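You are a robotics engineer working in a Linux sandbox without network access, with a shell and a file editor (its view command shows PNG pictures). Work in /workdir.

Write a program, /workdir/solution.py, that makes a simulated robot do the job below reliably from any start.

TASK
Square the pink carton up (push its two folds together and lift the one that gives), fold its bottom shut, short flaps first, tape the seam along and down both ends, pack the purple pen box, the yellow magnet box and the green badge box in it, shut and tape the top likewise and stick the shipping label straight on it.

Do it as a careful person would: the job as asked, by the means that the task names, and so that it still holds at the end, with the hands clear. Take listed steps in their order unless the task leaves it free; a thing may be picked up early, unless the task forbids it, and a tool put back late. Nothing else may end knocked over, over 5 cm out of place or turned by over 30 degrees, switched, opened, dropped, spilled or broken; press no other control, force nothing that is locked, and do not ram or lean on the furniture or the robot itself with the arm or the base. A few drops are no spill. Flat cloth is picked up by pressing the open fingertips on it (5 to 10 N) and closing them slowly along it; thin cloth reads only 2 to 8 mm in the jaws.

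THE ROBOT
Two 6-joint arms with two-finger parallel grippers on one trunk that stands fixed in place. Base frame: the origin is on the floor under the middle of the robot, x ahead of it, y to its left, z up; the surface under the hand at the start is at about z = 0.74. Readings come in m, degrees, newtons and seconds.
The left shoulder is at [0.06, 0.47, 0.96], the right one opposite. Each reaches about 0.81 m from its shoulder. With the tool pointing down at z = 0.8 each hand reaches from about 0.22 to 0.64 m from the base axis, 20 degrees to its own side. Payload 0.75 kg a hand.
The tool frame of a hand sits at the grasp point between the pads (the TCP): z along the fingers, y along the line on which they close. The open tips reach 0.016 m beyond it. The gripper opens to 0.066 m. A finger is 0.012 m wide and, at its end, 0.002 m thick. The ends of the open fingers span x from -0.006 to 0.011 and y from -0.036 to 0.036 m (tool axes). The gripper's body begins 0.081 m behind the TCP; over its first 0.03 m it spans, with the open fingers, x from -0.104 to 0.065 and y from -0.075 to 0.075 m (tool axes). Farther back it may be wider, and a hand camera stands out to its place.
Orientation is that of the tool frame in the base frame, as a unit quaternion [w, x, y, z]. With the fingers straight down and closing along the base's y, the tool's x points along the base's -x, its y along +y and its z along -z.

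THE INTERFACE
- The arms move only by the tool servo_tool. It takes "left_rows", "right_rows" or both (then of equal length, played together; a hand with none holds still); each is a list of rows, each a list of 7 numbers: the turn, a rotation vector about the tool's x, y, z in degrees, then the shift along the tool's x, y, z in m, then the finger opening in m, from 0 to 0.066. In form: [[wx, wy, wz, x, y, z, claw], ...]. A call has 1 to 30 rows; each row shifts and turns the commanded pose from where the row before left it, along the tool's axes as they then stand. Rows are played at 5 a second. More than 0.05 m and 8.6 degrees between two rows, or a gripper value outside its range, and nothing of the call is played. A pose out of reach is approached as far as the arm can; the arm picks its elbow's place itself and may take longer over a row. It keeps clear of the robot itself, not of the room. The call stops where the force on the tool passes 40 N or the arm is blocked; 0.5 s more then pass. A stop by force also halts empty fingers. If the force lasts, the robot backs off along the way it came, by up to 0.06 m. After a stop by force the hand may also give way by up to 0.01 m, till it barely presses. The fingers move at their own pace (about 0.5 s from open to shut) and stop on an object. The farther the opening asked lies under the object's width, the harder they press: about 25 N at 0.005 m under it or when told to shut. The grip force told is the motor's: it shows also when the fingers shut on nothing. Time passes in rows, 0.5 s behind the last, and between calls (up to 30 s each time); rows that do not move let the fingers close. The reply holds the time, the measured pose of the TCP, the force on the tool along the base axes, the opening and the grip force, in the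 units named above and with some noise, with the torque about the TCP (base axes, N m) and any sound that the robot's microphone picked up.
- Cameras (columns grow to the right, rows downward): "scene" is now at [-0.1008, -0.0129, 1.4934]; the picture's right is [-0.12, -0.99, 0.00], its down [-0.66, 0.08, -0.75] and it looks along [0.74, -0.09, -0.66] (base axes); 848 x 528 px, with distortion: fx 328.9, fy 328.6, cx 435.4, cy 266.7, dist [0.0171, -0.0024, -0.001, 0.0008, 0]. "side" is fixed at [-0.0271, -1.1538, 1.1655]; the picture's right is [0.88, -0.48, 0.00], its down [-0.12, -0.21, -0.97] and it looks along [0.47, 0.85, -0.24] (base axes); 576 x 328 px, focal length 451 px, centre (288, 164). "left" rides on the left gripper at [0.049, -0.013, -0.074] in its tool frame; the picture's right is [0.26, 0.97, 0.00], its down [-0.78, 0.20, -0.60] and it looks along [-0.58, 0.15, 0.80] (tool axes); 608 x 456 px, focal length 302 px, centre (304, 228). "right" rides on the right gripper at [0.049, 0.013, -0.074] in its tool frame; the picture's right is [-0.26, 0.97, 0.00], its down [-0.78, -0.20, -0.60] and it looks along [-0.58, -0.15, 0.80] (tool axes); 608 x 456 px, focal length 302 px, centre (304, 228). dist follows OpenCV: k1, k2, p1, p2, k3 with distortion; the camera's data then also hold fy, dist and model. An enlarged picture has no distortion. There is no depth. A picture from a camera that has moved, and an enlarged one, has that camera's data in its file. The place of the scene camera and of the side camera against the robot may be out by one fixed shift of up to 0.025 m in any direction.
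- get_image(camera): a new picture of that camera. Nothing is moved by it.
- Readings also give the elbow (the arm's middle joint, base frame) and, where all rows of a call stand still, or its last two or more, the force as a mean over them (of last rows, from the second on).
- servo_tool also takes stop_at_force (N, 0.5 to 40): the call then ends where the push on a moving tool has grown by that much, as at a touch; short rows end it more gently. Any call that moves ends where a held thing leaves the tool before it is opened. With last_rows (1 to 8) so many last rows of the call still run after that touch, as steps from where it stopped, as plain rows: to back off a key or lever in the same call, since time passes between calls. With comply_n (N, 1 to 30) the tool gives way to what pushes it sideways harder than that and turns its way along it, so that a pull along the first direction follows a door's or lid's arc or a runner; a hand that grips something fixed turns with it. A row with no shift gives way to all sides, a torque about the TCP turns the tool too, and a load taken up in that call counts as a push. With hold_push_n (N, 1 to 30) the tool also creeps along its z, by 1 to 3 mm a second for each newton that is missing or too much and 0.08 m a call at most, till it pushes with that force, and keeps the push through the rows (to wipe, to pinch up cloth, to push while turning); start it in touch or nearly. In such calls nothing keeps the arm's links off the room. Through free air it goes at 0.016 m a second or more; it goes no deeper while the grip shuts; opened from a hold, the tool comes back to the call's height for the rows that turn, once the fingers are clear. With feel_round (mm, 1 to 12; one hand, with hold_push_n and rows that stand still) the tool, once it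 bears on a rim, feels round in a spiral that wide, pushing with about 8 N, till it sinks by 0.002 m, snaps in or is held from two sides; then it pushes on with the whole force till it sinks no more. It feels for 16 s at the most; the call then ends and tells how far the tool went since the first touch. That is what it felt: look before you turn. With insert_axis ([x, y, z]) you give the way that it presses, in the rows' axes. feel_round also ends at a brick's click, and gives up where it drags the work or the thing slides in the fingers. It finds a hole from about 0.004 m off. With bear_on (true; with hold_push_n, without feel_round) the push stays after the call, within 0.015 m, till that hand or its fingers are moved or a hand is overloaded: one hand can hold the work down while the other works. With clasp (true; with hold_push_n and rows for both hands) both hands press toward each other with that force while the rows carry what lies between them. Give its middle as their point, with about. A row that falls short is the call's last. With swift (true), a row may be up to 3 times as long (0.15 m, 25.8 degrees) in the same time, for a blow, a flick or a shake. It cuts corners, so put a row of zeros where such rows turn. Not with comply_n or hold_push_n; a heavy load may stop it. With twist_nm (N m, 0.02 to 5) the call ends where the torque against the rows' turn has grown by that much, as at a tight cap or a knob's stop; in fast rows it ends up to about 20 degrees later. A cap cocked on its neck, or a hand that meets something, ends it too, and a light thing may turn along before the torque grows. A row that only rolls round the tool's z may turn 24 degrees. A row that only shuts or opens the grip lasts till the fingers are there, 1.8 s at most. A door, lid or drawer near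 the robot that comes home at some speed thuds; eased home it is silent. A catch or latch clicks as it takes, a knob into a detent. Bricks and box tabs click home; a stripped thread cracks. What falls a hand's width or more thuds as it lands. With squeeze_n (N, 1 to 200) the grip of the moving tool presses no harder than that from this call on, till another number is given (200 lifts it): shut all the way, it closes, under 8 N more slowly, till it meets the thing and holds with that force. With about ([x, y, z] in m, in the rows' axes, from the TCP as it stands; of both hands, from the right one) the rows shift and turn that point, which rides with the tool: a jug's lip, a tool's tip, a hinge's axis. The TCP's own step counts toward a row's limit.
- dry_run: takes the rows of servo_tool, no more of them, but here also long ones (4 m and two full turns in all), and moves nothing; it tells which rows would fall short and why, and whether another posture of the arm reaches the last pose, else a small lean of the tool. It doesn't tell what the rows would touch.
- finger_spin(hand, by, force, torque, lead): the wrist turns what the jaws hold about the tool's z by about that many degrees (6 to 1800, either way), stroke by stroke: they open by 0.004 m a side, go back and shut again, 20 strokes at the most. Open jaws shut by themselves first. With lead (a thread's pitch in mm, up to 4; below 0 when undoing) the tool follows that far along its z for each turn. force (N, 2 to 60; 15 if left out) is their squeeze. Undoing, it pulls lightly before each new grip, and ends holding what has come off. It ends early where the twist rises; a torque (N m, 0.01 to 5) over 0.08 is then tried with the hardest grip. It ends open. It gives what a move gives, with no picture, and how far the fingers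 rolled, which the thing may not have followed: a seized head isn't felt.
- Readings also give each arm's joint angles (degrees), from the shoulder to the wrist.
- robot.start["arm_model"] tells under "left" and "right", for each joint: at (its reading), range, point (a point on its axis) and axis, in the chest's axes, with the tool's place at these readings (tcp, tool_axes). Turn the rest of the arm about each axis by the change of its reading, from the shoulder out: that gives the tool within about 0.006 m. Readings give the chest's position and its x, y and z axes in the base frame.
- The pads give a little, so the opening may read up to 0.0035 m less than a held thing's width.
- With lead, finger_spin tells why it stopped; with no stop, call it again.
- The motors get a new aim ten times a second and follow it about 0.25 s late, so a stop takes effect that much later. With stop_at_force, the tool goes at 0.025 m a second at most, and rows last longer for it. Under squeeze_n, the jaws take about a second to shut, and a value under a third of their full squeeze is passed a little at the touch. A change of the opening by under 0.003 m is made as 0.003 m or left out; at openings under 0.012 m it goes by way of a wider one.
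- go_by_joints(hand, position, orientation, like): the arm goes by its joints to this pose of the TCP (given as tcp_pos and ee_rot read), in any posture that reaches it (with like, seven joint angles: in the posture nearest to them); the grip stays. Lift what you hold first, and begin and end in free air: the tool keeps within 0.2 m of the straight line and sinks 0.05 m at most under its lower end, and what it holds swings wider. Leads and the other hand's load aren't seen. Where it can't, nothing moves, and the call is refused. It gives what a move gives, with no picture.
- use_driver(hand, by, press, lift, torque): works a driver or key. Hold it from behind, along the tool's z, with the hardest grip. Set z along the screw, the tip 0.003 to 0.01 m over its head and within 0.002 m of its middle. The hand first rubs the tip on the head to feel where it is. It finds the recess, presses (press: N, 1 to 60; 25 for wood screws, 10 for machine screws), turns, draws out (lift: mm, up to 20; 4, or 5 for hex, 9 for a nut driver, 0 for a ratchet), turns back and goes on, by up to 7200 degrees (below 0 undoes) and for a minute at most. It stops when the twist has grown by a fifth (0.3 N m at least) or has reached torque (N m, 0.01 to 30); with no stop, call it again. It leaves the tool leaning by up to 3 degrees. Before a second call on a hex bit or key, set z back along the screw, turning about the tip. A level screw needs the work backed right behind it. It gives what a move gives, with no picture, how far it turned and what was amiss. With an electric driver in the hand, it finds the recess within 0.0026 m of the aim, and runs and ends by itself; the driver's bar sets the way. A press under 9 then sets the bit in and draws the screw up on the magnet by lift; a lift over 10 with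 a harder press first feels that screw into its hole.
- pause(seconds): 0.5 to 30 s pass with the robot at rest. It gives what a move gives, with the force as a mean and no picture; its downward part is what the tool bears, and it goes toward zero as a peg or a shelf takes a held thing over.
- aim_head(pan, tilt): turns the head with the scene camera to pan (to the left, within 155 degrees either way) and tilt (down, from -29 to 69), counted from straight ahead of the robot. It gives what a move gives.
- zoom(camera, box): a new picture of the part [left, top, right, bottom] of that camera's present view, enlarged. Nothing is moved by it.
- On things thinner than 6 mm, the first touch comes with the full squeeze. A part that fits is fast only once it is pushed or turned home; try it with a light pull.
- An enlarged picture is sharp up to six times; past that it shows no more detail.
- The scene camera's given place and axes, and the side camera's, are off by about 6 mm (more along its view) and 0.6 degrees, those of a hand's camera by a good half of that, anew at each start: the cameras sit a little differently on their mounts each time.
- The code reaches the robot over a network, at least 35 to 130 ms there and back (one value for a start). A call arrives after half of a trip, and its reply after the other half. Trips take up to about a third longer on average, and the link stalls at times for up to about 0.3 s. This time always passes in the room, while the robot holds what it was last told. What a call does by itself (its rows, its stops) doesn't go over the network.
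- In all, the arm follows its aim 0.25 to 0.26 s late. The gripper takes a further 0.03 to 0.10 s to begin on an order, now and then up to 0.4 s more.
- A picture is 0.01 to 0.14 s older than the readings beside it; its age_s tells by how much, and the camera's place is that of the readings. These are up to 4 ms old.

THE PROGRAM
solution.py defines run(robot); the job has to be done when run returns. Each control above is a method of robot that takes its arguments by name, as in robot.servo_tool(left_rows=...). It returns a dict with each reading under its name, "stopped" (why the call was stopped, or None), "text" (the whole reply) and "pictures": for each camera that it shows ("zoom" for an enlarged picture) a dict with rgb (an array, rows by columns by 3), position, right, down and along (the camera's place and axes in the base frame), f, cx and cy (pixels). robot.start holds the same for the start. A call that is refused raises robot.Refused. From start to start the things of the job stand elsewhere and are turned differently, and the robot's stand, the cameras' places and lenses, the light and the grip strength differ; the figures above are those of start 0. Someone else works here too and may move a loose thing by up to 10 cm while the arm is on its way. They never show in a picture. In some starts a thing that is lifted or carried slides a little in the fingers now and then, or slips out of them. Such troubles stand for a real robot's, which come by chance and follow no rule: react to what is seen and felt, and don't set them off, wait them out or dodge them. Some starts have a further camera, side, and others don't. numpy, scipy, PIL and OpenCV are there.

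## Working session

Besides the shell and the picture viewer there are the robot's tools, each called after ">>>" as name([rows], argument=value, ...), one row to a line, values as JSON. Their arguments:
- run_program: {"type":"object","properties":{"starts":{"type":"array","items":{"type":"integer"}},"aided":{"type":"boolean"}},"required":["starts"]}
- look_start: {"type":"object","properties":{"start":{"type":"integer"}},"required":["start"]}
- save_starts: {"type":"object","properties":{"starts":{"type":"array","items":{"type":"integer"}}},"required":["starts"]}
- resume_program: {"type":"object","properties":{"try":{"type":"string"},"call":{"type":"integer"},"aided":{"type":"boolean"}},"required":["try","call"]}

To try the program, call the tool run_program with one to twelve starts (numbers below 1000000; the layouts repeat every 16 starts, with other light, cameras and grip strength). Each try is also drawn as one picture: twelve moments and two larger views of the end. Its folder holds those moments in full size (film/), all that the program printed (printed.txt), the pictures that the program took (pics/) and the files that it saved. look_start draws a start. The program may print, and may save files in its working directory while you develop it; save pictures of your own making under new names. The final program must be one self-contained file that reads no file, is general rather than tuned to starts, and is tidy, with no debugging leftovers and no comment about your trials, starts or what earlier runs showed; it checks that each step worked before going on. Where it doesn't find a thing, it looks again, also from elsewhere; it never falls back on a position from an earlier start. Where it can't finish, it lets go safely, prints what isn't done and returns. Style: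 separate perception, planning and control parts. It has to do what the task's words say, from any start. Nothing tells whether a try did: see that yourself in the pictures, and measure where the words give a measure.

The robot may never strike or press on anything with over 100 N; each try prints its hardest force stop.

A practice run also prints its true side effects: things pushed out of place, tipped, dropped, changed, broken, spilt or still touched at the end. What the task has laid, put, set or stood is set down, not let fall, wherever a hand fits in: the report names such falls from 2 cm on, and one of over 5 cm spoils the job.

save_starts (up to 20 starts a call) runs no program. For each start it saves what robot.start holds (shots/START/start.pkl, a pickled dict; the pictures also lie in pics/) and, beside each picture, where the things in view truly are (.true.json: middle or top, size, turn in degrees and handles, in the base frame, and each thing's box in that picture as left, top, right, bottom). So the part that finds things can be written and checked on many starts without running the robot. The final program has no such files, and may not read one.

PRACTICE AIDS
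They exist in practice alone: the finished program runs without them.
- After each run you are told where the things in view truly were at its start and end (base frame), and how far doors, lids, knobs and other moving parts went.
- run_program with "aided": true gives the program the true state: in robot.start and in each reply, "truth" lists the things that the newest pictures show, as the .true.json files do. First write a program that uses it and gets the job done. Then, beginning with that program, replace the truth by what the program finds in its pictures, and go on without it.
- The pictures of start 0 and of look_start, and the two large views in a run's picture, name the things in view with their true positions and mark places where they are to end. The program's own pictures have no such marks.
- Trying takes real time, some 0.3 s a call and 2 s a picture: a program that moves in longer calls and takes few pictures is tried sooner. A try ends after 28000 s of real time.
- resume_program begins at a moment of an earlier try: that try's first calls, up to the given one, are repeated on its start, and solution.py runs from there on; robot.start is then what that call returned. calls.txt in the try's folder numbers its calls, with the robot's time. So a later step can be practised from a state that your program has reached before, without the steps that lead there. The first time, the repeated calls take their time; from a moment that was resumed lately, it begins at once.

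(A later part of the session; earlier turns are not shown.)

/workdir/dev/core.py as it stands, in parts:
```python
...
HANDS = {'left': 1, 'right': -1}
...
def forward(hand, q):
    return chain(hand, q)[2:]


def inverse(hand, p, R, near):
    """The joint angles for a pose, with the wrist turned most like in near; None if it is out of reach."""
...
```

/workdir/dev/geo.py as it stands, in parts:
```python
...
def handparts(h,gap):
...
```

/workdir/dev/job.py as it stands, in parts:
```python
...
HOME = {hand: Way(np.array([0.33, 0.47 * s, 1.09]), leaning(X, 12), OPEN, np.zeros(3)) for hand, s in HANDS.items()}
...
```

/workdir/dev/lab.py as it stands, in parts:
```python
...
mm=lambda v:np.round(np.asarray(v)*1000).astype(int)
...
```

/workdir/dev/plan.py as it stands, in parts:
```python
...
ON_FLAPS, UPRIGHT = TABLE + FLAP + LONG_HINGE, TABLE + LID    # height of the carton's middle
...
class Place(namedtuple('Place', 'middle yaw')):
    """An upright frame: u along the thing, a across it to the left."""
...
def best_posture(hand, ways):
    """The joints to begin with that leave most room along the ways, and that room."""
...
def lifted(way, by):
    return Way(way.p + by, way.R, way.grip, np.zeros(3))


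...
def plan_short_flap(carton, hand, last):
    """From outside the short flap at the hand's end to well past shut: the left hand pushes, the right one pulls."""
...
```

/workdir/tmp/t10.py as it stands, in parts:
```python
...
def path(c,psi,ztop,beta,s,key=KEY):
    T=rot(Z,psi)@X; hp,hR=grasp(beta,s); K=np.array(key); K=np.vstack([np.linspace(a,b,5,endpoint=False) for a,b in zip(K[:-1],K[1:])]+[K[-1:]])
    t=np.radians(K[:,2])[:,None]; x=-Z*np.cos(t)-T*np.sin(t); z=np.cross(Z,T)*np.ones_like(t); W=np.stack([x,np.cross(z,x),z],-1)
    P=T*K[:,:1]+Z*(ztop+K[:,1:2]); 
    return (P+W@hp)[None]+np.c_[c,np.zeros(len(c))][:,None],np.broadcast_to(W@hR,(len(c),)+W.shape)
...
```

>>> resume_program(try="057_start15", call=115, aided=true)

```text
start 15: the program ran to its end; ended at 254 s after 28 calls; force stops 0; side effects: none; picture: runs/060_start15/film.png
truly, at the start (base frame, m): pink carton middle [0.47, -0.105, 0.742], turned -90.0 degrees; purple pen box middle [0.453, 0.189, 0.755], turned 16.0 degrees; pink carton inside top [0.425, -0.105, 0.828], turned -90.0 degrees; yellow magnet box middle [0.379, 0.06, 0.756], turned 91.0 degrees; green badge box middle [0.477, 0.059, 0.758], turned 7.0 degrees; shipping label middle [0.6, 0.12, 0.815], turned -90.0 degrees; pink carton back bottom flap middle [0.376, -0.275, 0.752], turned to 0.0 degrees (shut 90.0, open 0.0); pink carton front bottom flap middle [0.376, -0.105, 0.742], turned to 0.0 degrees (shut 90.0, open 0.0); pink carton left bottom flap middle [0.38, -0.07, 0.749], turned to 0.0 degrees (shut 90.0, open 0.0); pink carton back wall middle [0.47, -0.275, 0.752], turned to 178.0 degrees (shut 90.0, open 0.0); pink carton right bottom flap middle [0.38, -0.31, 0.745],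 turned to -0.0 degrees (shut 90.0, open 0.0); pink carton left wall middle [0.47, -0.07, 0.749], turned to 2.0 degrees (shut 90.0, open 0.0); pink carton right wall middle [0.47, -0.31, 0.745], turned to 2.0 degrees (shut 90.0, open 0.0); pink carton back top flap middle [0.564, -0.275, 0.752], turned to 0.0 degrees (shut 90.0, open 0.0); pink carton front top flap middle [0.564, -0.105, 0.742], turned to 0.0 degrees (shut 90.0, open 0.0); pink carton left top flap middle [0.56, -0.07, 0.749], turned to 0.0 degrees (shut 90.0, open 0.0)
truly, at the end (base frame, m): pink carton middle [0.445, -0.093, 0.876], turned -26.0 degrees; purple pen box middle [0.463, 0.272, 0.755], turned -14.0 degrees; yellow magnet box middle [0.462, 0.373, 0.756], turned 167.0 degrees; green badge box middle [0.382, 0.427, 0.758], turned -13.0 degrees; shipping label middle [0.6, 0.12, 0.815], turned -90.0 degrees; teal tape gun middle [0.494, -0.516, 0.769], turned 10.0 degrees; pink carton front bottom flap middle [0.44, -0.102, 0.969], turned to -14.3 degrees (shut 90.0, open 0.0)
truly, parts that move: pink carton back bottom flap turns from 90 (shut) to 0 (open) degrees: 0 at the start, -32.8 to 0 on the way, -24.2 at the end; pink carton front bottom flap turns from 90 (shut) to 0 (open) degrees: 0 at the start, -19.8 to 0 on the way, -14.3 at the end; pink carton left bottom flap turns from 90 (shut) to 0 (open) degrees: 0 at the start, 0 to 2.1 on the way, 1.2 at the end; pink carton back wall turns from 90 (shut) to 0 (open) degrees: 178 at the start, 89.6 to 178 on the way, 130.8 at the end; pink carton right bottom flap turns from 90 (shut) to 0 (open) degrees: -0 at the start, -0 to 13.7 on the way, 2.9 at the end; pink carton left wall turns from 90 (shut) to 0 (open) degrees: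 2 at the start, 2 to 90.4 on the way, 49.2 at the end; pink carton right wall turns from 90 (shut) to 0 (open) degrees: 2 at the start, 2 to 90.4 on the way, 49.2 at the end; pink carton back top flap turns from 90 (shut) to 0 (open) degrees: 0 at the start, -19.3 to 1.2 on the way, -5.8 at the end
carton C [ 406 -113  876] hd -27 e [ 0. -0.  1.] th 90 fb:-20
   room left 21
   room right 32
short    L [317 -78 920] err [-16  -4   1] dq [ 1.3 -0.3  0.2  0.7  0.7  0.1] F [-4  5  3] gap 30 q [65 46 46 -2 74 38]
short    R [ 502 -167  917] err [ 14 -10  15] dq [-1.7 -1.2 -0.6 -0.3 -0.4 -0.3] F [-5 -2 10] gap 30 q [34 34 68  0 70 63]
short C [ 387 -135  875] hd 1 e [-0.    0.05  1.  ] th 17 bb:-33 bt:-19 fb:-19 lb:2 rb:14
MARK sh call 126 t 221.1
carton C [401 -41 876] hd -13 e [ 0.04 -0.05  1.  ] th 90 fb:-14
   room left 35
   room right 26
2        L [381  28 990] err [-16 -10  -4] dq [ 2.  -0.   0.7 -0.1 -0.1 -0.2] F [-2  2  0] gap 50 q [  36   26   89   72   61 -105]
2        R [ 359 -107  993] err [-6  3 -1] dq [ 0.6  0.   0.1 -0.1  0.3 -0.3] F [-2 -3 -1] gap 50 q [  36    4  122   92   38 -115]
2 C [452 -55 877] hd -19 e [0. 0. 1.] th 36 bb:-24 bt:-6 fb:-14 rb:3
3        L [379  12 968] err [-14  -6  -8] dq [ 1.5  0.2  0.8 -0.6 -0.1  0. ] F [-3  3  1] gap 50 q [ 40  28  85  62  57 -96]
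3        R [362 -90 970] err [-7  2 -5] dq [ 0.7  0.1  0.5 -0.5 -0.3 -0. ] F [-2 -2  0] gap 50 q [ 39   7 116  77  32 -99]
3 C [505 -59 877] hd -21 e [0.   0.01 1.  ] th 41 bb:-24 bt:-6 fb:-14 rb:3
4        L [388  16 929] err [ -4   5 -16] dq [ 0.2  0.5  1.2 -1.7 -0.4 -0.2] F [-3  4  0] gap 50 q [ 41  31  82  50  55 -88]
4        R [367 -87 934] err [ -4  -3 -11] dq [ 0.1  0.7  0.7 -1.   0.2  0.2] F [-2 -3  0] gap 50 q [ 41  12 112  58  30 -82]
4 C [508 -60 876] hd -23 e [0. 0. 1.] th 46 bb:-24 bt:-6 fb:-14 rb:3
/workdir/dev/cart.py:17: UserWarning: Optimal rotation is not uniquely or poorly defined for the given sets of vectors.
  R=Rot.align_vectors(B-B.mean(0),A-A.mean(0))[0].as_matrix(); c=B.mean(0)-R@A.mean(0)
long C [445  -6 876] hd 0 e [0. 0. 1.] th 90 fb:-14
MARK shut_long call 143 t 254.2
```

View /workdir/runs/060_start15/film.png

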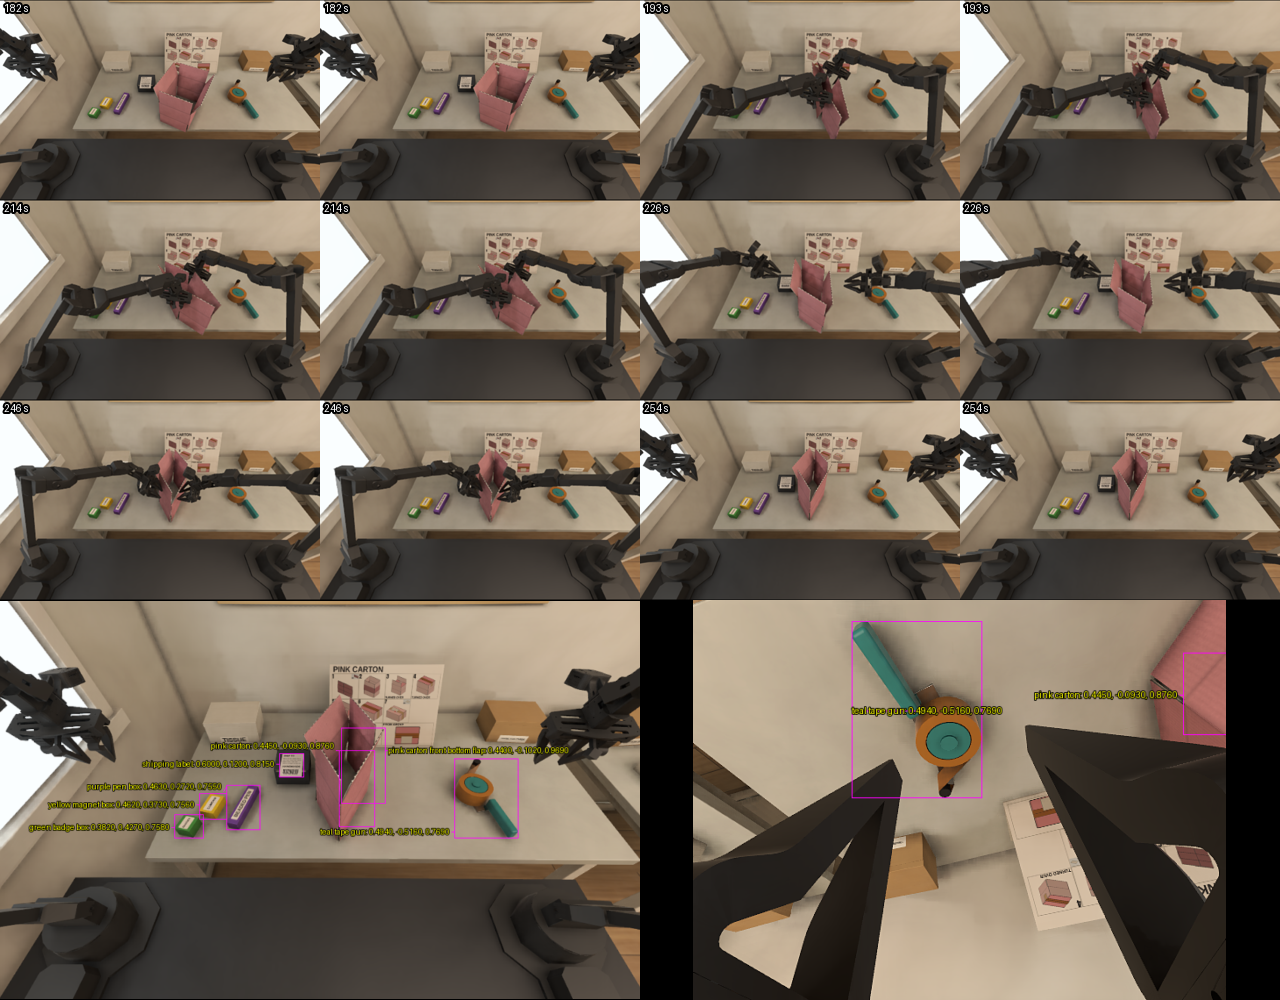

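```bash
cd /workdir; sed -n 114,128p runs/060_start15/calls.txt; ls runs/060_start15/film runs/060_start15; head -c 600 runs/060_start15/joints.log
```

```text
114 181.9 s go_by_joints
115 182.1 s zoom
116 182.2 s zoom
117 184.6 s go_by_joints
118 186.4 s go_by_joints
119 187.7 s servo_tool
120 188.7 s servo_tool
121 193.3 s servo_tool
122 193.4 s zoom
123 214.0 s pause
124 217.0 s servo_tool
125 219.2 s go_by_joints
126 221.1 s go_by_joints
127 221.2 s zoom
128 223.5 s go_by_joints
runs/060_start15:
calls.txt
film
film.png
pics
printed.txt
sh.pkl
shut_long.pkl
solution.py
v116_carton.pkl
v122_short.pkl
v127_carton.pkl
v134_2.pkl
v136_3.pkl
v138_4.pkl
v143_long.pkl

runs/060_start15/film:
00_182s.png
01_182s.png
02_193s.png
03_193s.png
04_214s.png
05_214s.png
06_226s.png
07_226s.png
08_246s.png
09_246s.png
10_254s.png
11_254s.pnghead: cannot open 'runs/060_start15/joints.log' for reading: No such file or directory
```

```bash
cd /workdir; cat > tmp/t23.py <<'E'
import sys; sys.path.insert(0,'/workdir/dev')
from lab import *
from plan import *
import job
C=Place(np.array([0.406,-0.113,ON_FLAPS]),-27)
for h in HANDS:
    w=plan_short_flap(C,h,150); w0=lifted(w[0],Z*0.04); q1=best_posture(h,[w0]+w)[0]; q0=inverse(h,job.HOME[h].p,job.HOME[h].R,np.array([0,0,90,0,70,0]))
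    print(h,q0.round(),q1.round())
    for t in np.linspace(0,1,11):
        p,R=forward(h,q0+(q1-q0)*t); P=np.vstack([p+v@R.T for v in geo.handparts(h,0.05).values()]); L=(P-C.middle)@np.array([C.u,C.a,Z]).T
        ins=(abs(L[:,0])<0.125)&(abs(L[:,1])<0.12)
        print('%.1f'%t,mm(p),'low',mm(P[:,2].min()),'over carton',mm(P[ins,2].min()) if ins.any() else None)
E
python3 tmp/t23.py
```

```text
left [ -0. -25. 109.   0.  83.   0.] [ 82.  18.  83. -46.  57.  73.]
0.0 [ 330  470 1090] low 1072 over carton None
0.1 [ 356  444 1087] low 1068 over carton None
0.2 [ 378  409 1085] low 1064 over carton None
0.3 [ 397  367 1081] low 1060 over carton None
0.4 [ 409  318 1077] low 1055 over carton None
0.5 [ 412  263 1073] low 1051 over carton None
0.6 [ 405  203 1068] low 1046 over carton None
0.7 [ 387  141 1062] low 1040 over carton None
0.8 [ 356   79 1055] low 1035 over carton 1051
0.9 [ 312   19 1047] low 1028 over carton None
1.0 [ 256  -36 1038] low 1020 over carton None
right [  0. -25. 109.   0.  83.   0.] [31. 27. 57. -4. 75. 61.]
0.0 [ 330 -470 1090] low 1072 over carton None
0.1 [ 360 -455 1096] low 1078 over carton None
0.2 [ 389 -436 1100] low 1081 over carton None
0.3 [ 417 -415 1101] low 1081 over carton None
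0.4 [ 444 -390 1099] low 1079 over carton None
0.5 [ 468 -362 1095] low 1075 over carton None
0.6 [ 490 -331 1089] low 1068 over carton 1161
0.7 [ 509 -298 1081] low 1058 over carton 1128
0.8 [ 525 -263 1070] low 1047 over carton 1113
0.9 [ 537 -227 1057] low 1033 over carton 1100
1.0 [ 545 -189 1042] low 1017 over carton 1054
```

```bash
cd /workdir; ls dev; wc -l dev/*.py
```

```text
__pycache__
bot.py
cam.py
cart.py
core.py
geo.py
go.sh
gunx.py
job.py
kin.py
lab.py
last.sh
plan.py
pr.sh
run.py
sheet.py
tail.sh
tp.py
  108 dev/bot.py
   30 dev/cam.py
   25 dev/cart.py
  273 dev/core.py
   96 dev/geo.py
   22 dev/gunx.py
  243 dev/job.py
   46 dev/kin.py
   38 dev/lab.py
  205 dev/plan.py
   59 dev/run.py
   14 dev/sheet.py
   15 dev/tp.py
 1174 total
```

```bash
cd /workdir; cat dev/core.py
```

```text
from collections import namedtuple

import cv2
import numpy as np
from scipy.spatial.transform import Rotation

X, Y, Z = np.eye(3)
HANDS = {'left': 1, 'right': -1}
OPEN, SHUT, TIP = 0.066, 0.0, 0.016


class Trouble(Exception):
    """A step did not work, and the job cannot go on."""


# ---------------------------------------------------------------- geometry

def unit(v):
    v = np.asarray(v, float)
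    return v / np.linalg.norm(v)


def rot(axis, degrees):
    x, y, z = unit(axis)
    k = np.array([[0, -z, y], [z, 0, -x], [-y, x, 0]])
    a = np.radians(degrees)
    return np.eye(3) + np.sin(a) * k + (1 - np.cos(a)) * k @ k


def sind(a):
    return np.sin(np.radians(a))


def cosd(a):
    return np.cos(np.radians(a))


def wrap(a, period=360):
    return (a + period / 2) % period - period / 2


def heading(v):
    return np.degrees(np.arctan2(v[1], v[0]))


def along(degrees):
    return np.array([cosd(degrees), sind(degrees), 0])


def rotvec(R):
    return Rotation.from_matrix(R).as_rotvec(degrees=True)


def turned(v):
    return Rotation.from_rotvec(v, degrees=True).as_matrix()


def angle_between(A, B):
    return np.linalg.norm(rotvec(A.T @ B))


def slerp(A, B, t):
    return A @ turned(rotvec(A.T @ B) * t)


def frame(z, x=None, y=None):
    """Tool axes with the fingers along z, and x or y as near to the given direction as may be."""
    z = unit(z)
    x = np.cross(y, z) if x is None else np.asarray(x, float)
    x = unit(x - z * (x @ z))
    return np.column_stack([x, np.cross(z, x), z])


def leaning(direction, lean):
    """Tool axes with the fingers lean degrees from straight down toward direction, the hand's camera below."""
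    return frame(direction * sind(lean) - Z * cosd(lean), x=-direction * cosd(lean) - Z * sind(lean))


# -------------------------------------------------------------- kinematics

UPPER_ARM, FOREARM, WRIST, ELBOW_BEND = 0.3059, 0.300, 0.1997, 11.27
JOINT_RANGE = np.array([[-175, 175], [-104, 70], [25, 178], [-175, 175], [-105, 126], [-175, 175]], float)
JOINT_STIFFNESS = np.array([45, 250, 230, 35, 70, 35])     # N m per radian
JOINT_LAG = np.array([0.25, 0.5, 0.45, 0.25, 0.25, 0.25])  # degrees by which friction holds a joint back
LINK_WEIGHTS = (7.5, 4.0, 1.8)                             # N at the elbow, the wrist and the TCP


def shoulder(hand):
    return np.array([0.06, 0.47 * HANDS[hand], 0.96])


def chain(hand, q):
    """The joints' axes, a point on each, and the pose of the TCP."""
    s, base = HANDS[hand], shoulder(hand)
    waist = rot(Z, -s * q[0])
    elbow = base + waist @ rot(Y, q[1] + ELBOW_BEND) @ Z * UPPER_ARM
    arm = waist @ rot(Y, q[1] + q[2])
    wrist = elbow + arm @ Z * FOREARM
    rolled = arm @ rot(Z, -s * q[3])
    R = rolled @ rot(Y, q[4]) @ rot(Z, -s * q[5])
    axes = np.array([-s * Z, waist @ Y, waist @ Y, -s * arm @ Z, rolled @ Y, -s * R @ Z])
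    return axes, np.array([base, base, elbow, wrist, wrist, wrist]), wrist + R @ Z * WRIST, R


def forward(hand, q):
    return chain(hand, q)[2:]


def inverse(hand, p, R, near):
    """The joint angles for a pose, with the wrist turned most like in near; None if it is out of reach."""
    s = HANDS[hand]
    w = p - R @ Z * WRIST - shoulder(hand)
    d = np.linalg.norm(w)
    if not 0.05 < d < UPPER_ARM + FOREARM:
        return None
    upper = np.degrees(np.arccos((UPPER_ARM ** 2 + d * d - FOREARM ** 2) / (2 * UPPER_ARM * d)))
    lower = np.degrees(np.arccos((FOREARM ** 2 + d * d - UPPER_ARM ** 2) / (2 * FOREARM * d)))
    slope = np.degrees(np.arccos(w[2] / d))
    arm = [-s * heading(w), slope - upper - ELBOW_BEND, upper + lower + ELBOW_BEND]
    M = (rot(Z, heading(w)) @ rot(Y, slope + lower)).T @ R
    bend, first, last = np.degrees(np.arccos(np.clip(M[2, 2], -1, 1))), heading(M[:, 2]), heading([-M[2, 0], M[2, 1]])
    options = [np.array(arm + [wrap(-s * (first + flip)), sign * bend, wrap(-s * (last + flip))])
               for flip, sign in ((0, 1), (180, -1))]
    return min(options, key=lambda q: np.abs(q - near)[3:].sum())


def joint_room(q):
    """Degrees left to the nearest end of a joint's range."""
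    return -90.0 if q is None else np.minimum(q - JOINT_RANGE[:, 0], JOINT_RANGE[:, 1] - q).min()


def give(hand, q, loads):
    """Degrees by which the joints yield to the arm's weight and to loads: (point in the tool's axes, force)."""
    axes, points, p, R = chain(hand, q)
    forces = [(at, -weight * Z, joints) for at, weight, joints in zip((points[2], points[3], p), LINK_WEIGHTS, (2, 3, 6))]
    forces += [(p + R @ at, force, 6) for at, force in loads]
    torque = sum((axes * np.cross(at - points, force)).sum(1) * (np.arange(6) < joints) for at, force, joints in forces)
    return np.degrees(torque / JOINT_STIFFNESS)


# ------------------------------------------------------------- arm control

Way = namedtuple('Way', 'p R grip push', defaults=(None, None, None, None))
Way.__doc__ = """Where the TCP is to be, the opening, and the force to be put on what it touches; None keeps a value."""


class Arm:
    """What one arm has been told, and how its soft joints are allowed for."""

    def __init__(self, hand, reading):
        self.hand = hand
        self.read(reading)
        self.grip = OPEN
        self.contact = Z * TIP
        self.load = []
        self.restart()

    def read(self, reading):
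        w, x, y, z = reading[self.hand + '_ee_rot']
        self.p = np.array(reading[self.hand + '_tcp_pos'])
        self.R = Rotation.from_quat([x, y, z, w]).as_matrix()
        self.q = np.array(reading[self.hand + '_joint angles'])[[0, 1, 3, 4, 5, 6]]
        self.gap = reading[self.hand + '_finger_gap']
        self.force = np.array(reading.get(self.hand + '_mean force', reading[self.hand + '_force']))

    def restart(self):
        """Take the pose that is read for the commanded one, as the robot does at the start and after a stop."""
        self.aim = (self.p, self.R)
        self.way = Way(self.p, self.R, self.grip, np.zeros(3))
        self.joints, self.drag, self.trim = self.q, np.zeros(6), np.zeros(6)

    @property
    def tip(self):
        return self.p + self.R @ self.contact

    def aim_at(self, way):
        """The pose to command so that the arm comes to rest at way."""
        q = inverse(self.hand, way.p, way.R, self.joints)
        if joint_room(q) < 0:
            raise Trouble(f'the {self.hand} arm does not reach {np.round(way.p, 3)}')
        self.drag = np.clip(self.drag + (q - self.joints) / 0.4, -1, 1)
        self.joints, self.way = q, way
        wanted = q - give(self.hand, q, self.load + [(self.contact, -way.push)]) + self.drag * JOINT_LAG + self.trim
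        return forward(self.hand, np.clip(wanted, JOINT_RANGE[:, 0] - [0, 0, 8, 0, 0, 0], JOINT_RANGE[:, 1]))


def filled(way, before):
    return Way(*(old if new is None else new for new, old in zip(Way(*way), before)))


def between(a, b, t):
    return Way(a.p + (b.p - a.p) * t, slerp(a.R, b.R, t), b.grip, a.push + (np.asarray(b.push) - a.push) * t)


class Arms:
    """Moves both arms through poses in the base frame."""

    ROW_TIME, ROWS_A_CALL, ROW_SHIFT, ROW_TURN = 0.2, 30, 0.048, 8.3

    def __init__(self, robot):
        self.robot = robot
        self.arm = {hand: Arm(hand, robot.start) for hand in HANDS}
        self.sounds = ''

    def __getitem__(self, hand):
        return self.arm[hand]

    def call(self, name, **arguments):
        reply = getattr(self.robot, name)(**arguments)
        if 'left_tcp_pos' in reply:
            for arm in self.arm.values():
                arm.read(reply)
        self.sounds += ''.join(line for line in reply['text'].split('\n') if line.startswith('heard'))
        if reply.get('stopped'):
            for arm in self.arm.values():
                arm.restart()
        return reply

    def jump(self, hand, p, R, like):
        """Go by the joints, through free air, to the posture most like the given one."""
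        arm = self[hand]
        arm.joints, arm.trim = inverse(hand, p, R, np.array(like, float)), np.zeros(6)
        if arm.joints is None:
            raise Trouble(f'the {hand} arm does not reach {np.round(p, 3)}')
        arm.drag = np.sign(arm.joints - arm.q)
        arm.aim = arm.aim_at(Way(p, R, arm.grip, np.zeros(3)))
        x, y, z, w = Rotation.from_matrix(arm.aim[1]).as_quat().tolist()
        reply = self.call('go_by_joints', hand=hand, position=arm.aim[0].tolist(), orientation=[w, x, y, z],
                          like=np.insert(arm.joints, 2, 0).tolist())
        return not reply['stopped']

    def move(self, speed=0.15, turn=38, rest=1, options=None, **ways):
        """Take each named hand through its list of ways, both in step. False if the robot stopped on the way."""
        ways = {hand: w if isinstance(w, list) else [w] for hand, w in ways.items()}
        aims = {hand: [] for hand in ways}
        for k in range(max(map(len, ways.values()))):
            legs = {hand: (self[hand].way, filled(w[min(k, len(w) - 1)], self[hand].way)) for hand, w in ways.items()}
            seconds = max(max(np.linalg.norm(b.p - a.p) / speed, angle_between(a.R, b.R) / turn,
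                              np.linalg.norm(b.push - a.push) / 10) for a, b in legs.values())
            steps = max(1, int(np.ceil(seconds / self.ROW_TIME - 1e-6)))
            for i in range(1, steps + 1):
                for hand, (a, b) in legs.items():
                    aims[hand].append((*self[hand].aim_at(between(a, b, i / steps)), b.grip))
        return self.play({hand: a + a[-1:] * rest for hand, a in aims.items()}, options or {})

    def play(self, aims, options):
        rows = {hand: [] for hand in aims}
        for targets in zip(*aims.values()):
            pairs = [(self[hand], target) for hand, target in zip(aims, targets)]
            parts = int(np.ceil(max(max(np.linalg.norm(p - arm.aim[0]) / self.ROW_SHIFT,
                                        angle_between(arm.aim[1], R) / self.ROW_TURN, 1) for arm, (p, R, _) in pairs)))
            for arm, (p, R, grip) in pairs:
                (p0, R0), step = arm.aim, rotvec(arm.aim[1].T @ R) / parts
                rows[arm.hand] += [[*step.tolist(), *((R0 @ turned(step * i)).T @ (p - p0) / parts).tolist(), float(grip)]
                                   for i in range(parts)]
                arm.aim, arm.grip = (p, R), grip
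        for first in range(0, len(next(iter(rows.values()))), self.ROWS_A_CALL):
            batch = {hand + '_rows': r[first:first + self.ROWS_A_CALL] for hand, r in rows.items()}
            if self.call('servo_tool', **batch, **options)['stopped']:
                return False
        return True

    def settle(self, *hands):
        """In free air: take up what is left between the wanted and the read pose."""
        for hand in hands:
            self[hand].trim += np.clip(self[hand].joints - self[hand].q, -3, 3) * 0.8
        return self.move(**{hand: Way() for hand in hands})

    def shift(self, hand, by, **how):
        return self.move(**{hand: Way(self[hand].way.p + by)}, **how)

    def fingers(self, hand, opening, squeeze=200):
        return self.move(**{hand: Way(grip=opening)}, rest=0, options={'squeeze_n': squeeze})
```

```bash
cd /workdir; cat dev/plan.py
```

```text
from core import *

# ------------------------------------------------------- the things' shapes

TABLE = 0.74
LENGTH, WIDTH, HEIGHT, FLAP, CARD = 0.24, 0.17, 0.101, 0.085, 0.004
SHORT_HINGE, LONG_HINGE = 0.0465, 0.0515     # from the carton's middle, along its tube
LID = LONG_HINGE + CARD / 2                  # the outside of the shut long flaps
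ON_FLAPS, UPRIGHT = TABLE + FLAP + LONG_HINGE, TABLE + LID    # height of the carton's middle
ROLLER = 0.012
BOXES = {'purple': (0.165, 0.036, 0.03), 'yellow': (0.075, 0.05, 0.032), 'green': (0.055, 0.05, 0.036)}
LABEL, FEEDER = (0.114, 0.076), (0.118, 0.12, 0.075)


class Place(namedtuple('Place', 'middle yaw')):
    """An upright frame: u along the thing, a across it to the left."""

    @property
    def u(self):
        return along(self.yaw)

    @property
    def a(self):
        return along(self.yaw + 90)

    def at(self, u=0.0, a=0.0, z=0.0):
        return self.middle + self.u * u + self.a * a + Z * z

    def toward(self, other, t):
        return Place(self.middle + (other.middle - self.middle) * t, self.yaw + wrap(other.yaw - self.yaw) * t)


# ---------------------------------------------------------------- planning

def tips(point, R, grip=None, push=(0, 0, 0)):
    """The way that puts the fingertips at point."""
    return Way(point - R @ Z * TIP, R, grip, np.array(push, float))


def follow(hand, q, ways):
    """The least room, in degrees, that the joints have along the ways when they begin at q."""
    room = joint_room(q)
    for a, b in zip(ways, ways[1:]):
        steps = 1 + int(max(np.linalg.norm(b.p - a.p) / 0.03, angle_between(a.R, b.R) / 10))
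        for t in np.arange(1, steps + 1) / steps:
            after = inverse(hand, a.p + (b.p - a.p) * t, slerp(a.R, b.R, t), q)
            if after is None:
                return -90.0
            room, q = min(room, joint_room(after), 45 - np.abs(after - q).max(), abs(after[4]) - 4), after
    return room


def best_posture(hand, ways):
    """The joints to begin with that leave most room along the ways, and that room."""
    q = inverse(hand, ways[0].p, ways[0].R, np.array([0, 0, 90, 0, 60, 0]))
    if q is None:
        return None, -90.0
    postures = (q, np.r_[q[:3], wrap(q[3] + 180), -q[4], wrap(q[5] + 180)])
    return max(((q, follow(hand, q, ways)) for q in postures), key=lambda result: min(result[1], 15) + (result[0][4] > 0))


def lifted(way, by):
    return Way(way.p + by, way.R, way.grip, np.zeros(3))


def flap_point(carton, inward, angle, radius, off=0.0):
    """A point off the outside of the upper flap that shuts toward inward, and the way to push it."""
    long = abs(inward @ carton.a) > 0.5
    hinge = carton.at(z=LONG_HINGE if long else SHORT_HINGE) - inward * ((WIDTH if long else LENGTH) + CARD) / 2
    normal = inward * cosd(angle) - Z * sind(angle)
    return hinge + (Z * cosd(angle) + inward * sind(angle)) * radius - normal * off, normal


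def outline(place, size, step=0.01):
    """Points round a thing's footprint."""
    us, across = (np.linspace(-s / 2, s / 2, int(s / step) + 2) for s in size[:2])
    return np.array([place.at(u, a) for u in us for a in across if u in us[[0, -1]] or a in across[[0, -1]]])


def distance_to(points, place, size):
    """How far the nearest of the points lies from a thing's footprint."""
    local = np.abs((np.atleast_2d(points) - place.middle) @ np.array([place.u, place.a]).T) - np.array(size[:2]) / 2
    return np.linalg.norm(np.maximum(local, 0), axis=1).min()


def plan_box_grip(box, pitch, roll=0.0, above=0.0, grip=None):
    """The fingertips on both long sides of a box."""
    return tips(box.at(z=above), rot(box.u, roll) @ leaning(box.u, pitch), grip)


def choose_box_grip(box, size, others, pitch):
    """The box's frame turned to suit the left hand, and the hand's pitch and roll: as near to upright as it reaches."""
    best = None
    for turn in range(0, 360, 90 if size[0] < OPEN - 0.01 else 180):
        place = Place(box.middle, wrap(box.yaw + turn))
        fingers = [place.at(u, a) for u in (-0.012, 0.012) for a in (-0.045, 0.045)]
        crowded = max(0, 0.015 - min(distance_to(fingers, *other) for other in others))
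        for more in (0, 8, -8, 16, -16, 24, -24):
            for roll in (0, 5, -5, 10, -10):
                ways = [plan_box_grip(place, pitch + more, roll, above) for above in (0.07, 0)]
                cost = abs(more) + 3 * abs(roll) + abs(wrap(place.yaw + 30)) / 10 + 4000 * crowded + 15 * (turn % 180 > 0)
                if (best is None or cost < best[0]) and best_posture('left', ways)[1] > 8:
                    best = cost, place, pitch + more, roll
    if best is None:
        raise Trouble('a box is out of reach')
    return best[1:]


def plan_parking(box, size, others):
    """The nearest free place to the left of the work."""
    places = [Place(np.array([x, y, box.middle[2]]), -15) for x in (0.38, 0.42, 0.46, 0.5) for y in np.arange(0.27, 0.43, 0.025)]

    def cost(place):
        room = min(distance_to(outline(place, size), *other) for other in others)
        return np.linalg.norm(place.middle - box.middle) + 20 * max(0, 0.045 - room) + 5 * max(0, 0.36 - place.at(-size[0] / 2)[0])
    return min(places, key=cost)


def plan_drag(flat, hand, above=0.0, push=(0, 0, 0)):
    """A hand on top of the flat carton."""
    if hand == 'left':
        return tips(flat.at(-0.07, 0, 0.011 + above), leaning(along(flat.yaw + 25), 42), OPEN, push)
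    return tips(flat.at(0.2, 0, 0.015 + above), leaning(along(flat.yaw + 90), 12), OPEN, push)


def plan_fold(flat, hand, point, lean, push=(0, 0, 0)):
    """Both fingers of a hand against a fold, with the edge of their flanks at point."""
    s = HANDS[hand]
    R = frame(s * flat.u * sind(lean) - Z * cosd(lean), x=-flat.u)
    p = point - R @ fold_contact(hand)
    lowest = min((p + R @ [x, 0, TIP])[2] for x in (-0.005, 0.01))
    return Way(p + Z * max(0, TABLE - lowest), R, OPEN, np.array(push, float))


def fold_contact(hand):
    """Where a fold meets the fingers' flanks, in the tool's axes."""
    return np.array([-0.005, 0, 0.013] if hand == 'left' else [0.011, 0, 0.008])


def plan_corner(flat, fold, angle, push):
    """The right hand's flanks over the corner that rises as the tube opens to angle from its left fold."""
    lean, up = np.interp(angle, (30, 75, 92), (4, -18, -38)), np.interp(angle, (30, 92), (0, 0.012))
    corner = fold + flat.u * (LENGTH + CARD) + (flat.u * cosd(angle) + Z * sind(angle)) * (WIDTH + CARD)
    way = plan_fold(flat, 'right', corner, lean, push)
    return way._replace(p=way.p - way.R @ [0.31 * up, 0, -up])


def plan_pinch(carton, hand, flare, grip=None, off=0.0, force=0.0):
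    """A hand round the edge of the long flap of its side, with the flap turned outward by flare."""
    s = HANDS[hand]
    point, normal = flap_point(carton, -s * carton.a, -flare, FLAP - 0.024, off)
    R = rot(carton.u, -s * (8 + 0.45 * flare)) @ leaning(carton.u, 36 if s > 0 else 0)
    return tips(point - carton.u * 0.05, R, grip, -normal * force)


def plan_short_flap(carton, hand, last):
    """From outside the short flap at the hand's end to well past shut: the left hand pushes, the right one pulls."""
    inward, ways = HANDS[hand] * carton.u, []
    if hand == 'left':
        stances = ((48, 0, 0.035), (48, 0, 0.009), (45, 0, 0.007), (38, 0, 0.006), (24, -3, 0.007), (13, -7, 0.008))
    else:
        stances = ((14, 16, 0.04), (12, 16, 0.018), (6, 14, 0.012), (4, 10, 0.005), (3, 6, 0.006), (2, 5, 0.008))
    for angle, radius, force, (lean, roll, off) in zip((0, 8, 50, 90, 120, last), (0.064, 0.064, 0.056, 0.048, 0.046, 0.046),
                                                       (0, 1, 3, 4, 4, 4), stances):
        point, normal = flap_point(carton, inward, angle, radius, off)
        ways.append(tips(point, rot(carton.u, roll) @ leaning(carton.u, lean), 0.03, normal * force))
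    return ways


def plan_long_flap(carton, hand):
    """From outside the long flap of the hand's side until it is shut."""
    inward, ways = -HANDS[hand] * carton.a, []
    for angle, radius, lean, off, force in ((-26, 0.066, 70, 0.035, 0), (0, 0.066, 70, 0.007, 2), (30, 0.064, 64, 0.007, 4),
                                            (55, 0.058, 56, 0.006, 5), (90, 0.05, 47, 0.006, 7)):
        point, normal = flap_point(carton, inward, angle, radius, off)
        ways.append(tips(point - carton.u * 0.02, leaning(inward, lean), 0.05, normal * force))
    return ways


def plan_straddle(carton):
    """The left hand presses both long flaps down, a finger on each side of the seam."""
    R = leaning(along(carton.yaw - 12), 42)
    return [tips(carton.at(-0.065, 0, LID + z), R, OPEN, -Z * force) for z, force in ((0.11, 0), (0.06, 0), (0.004, 10))]


def plan_side_hold(carton):
    """The left hand keeps the carton in place, beside the tape's track."""
    R = leaning(along(carton.yaw - 55), 48)
    point = carton.at(0, 0.064, LID + 0.003)
    return [tips(point + Z * 0.04, R, SHUT), tips(point, R, SHUT, -Z * 15)]


def plan_clasp(middle, axis, half, turn, hand, tilt, force=0.0):
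    """A hand on the wall that lies half from the middle along axis, rolled about the axis by turn."""
    inward = HANDS[hand] * axis
    R = rot(np.cross(Z, inward), tilt) @ rot(axis, turn) @ leaning(inward, 90)
    return tips(middle - inward * half, R, 0.05, inward * force)


def gun_way(hold, roller, travel, tilt, push=(0, 0, 0)):
    """The way that puts the gun's roller at a point, its handle leaning by tilt toward the way of travel."""
    offset, axes = hold
    x, z = -Z * cosd(tilt) - travel * sind(tilt), np.cross(Z, travel)
    R = np.column_stack([x, np.cross(z, x), z]) @ axes.T
    return Way(roller - R @ offset, R, SHUT, np.array(push, float))
```

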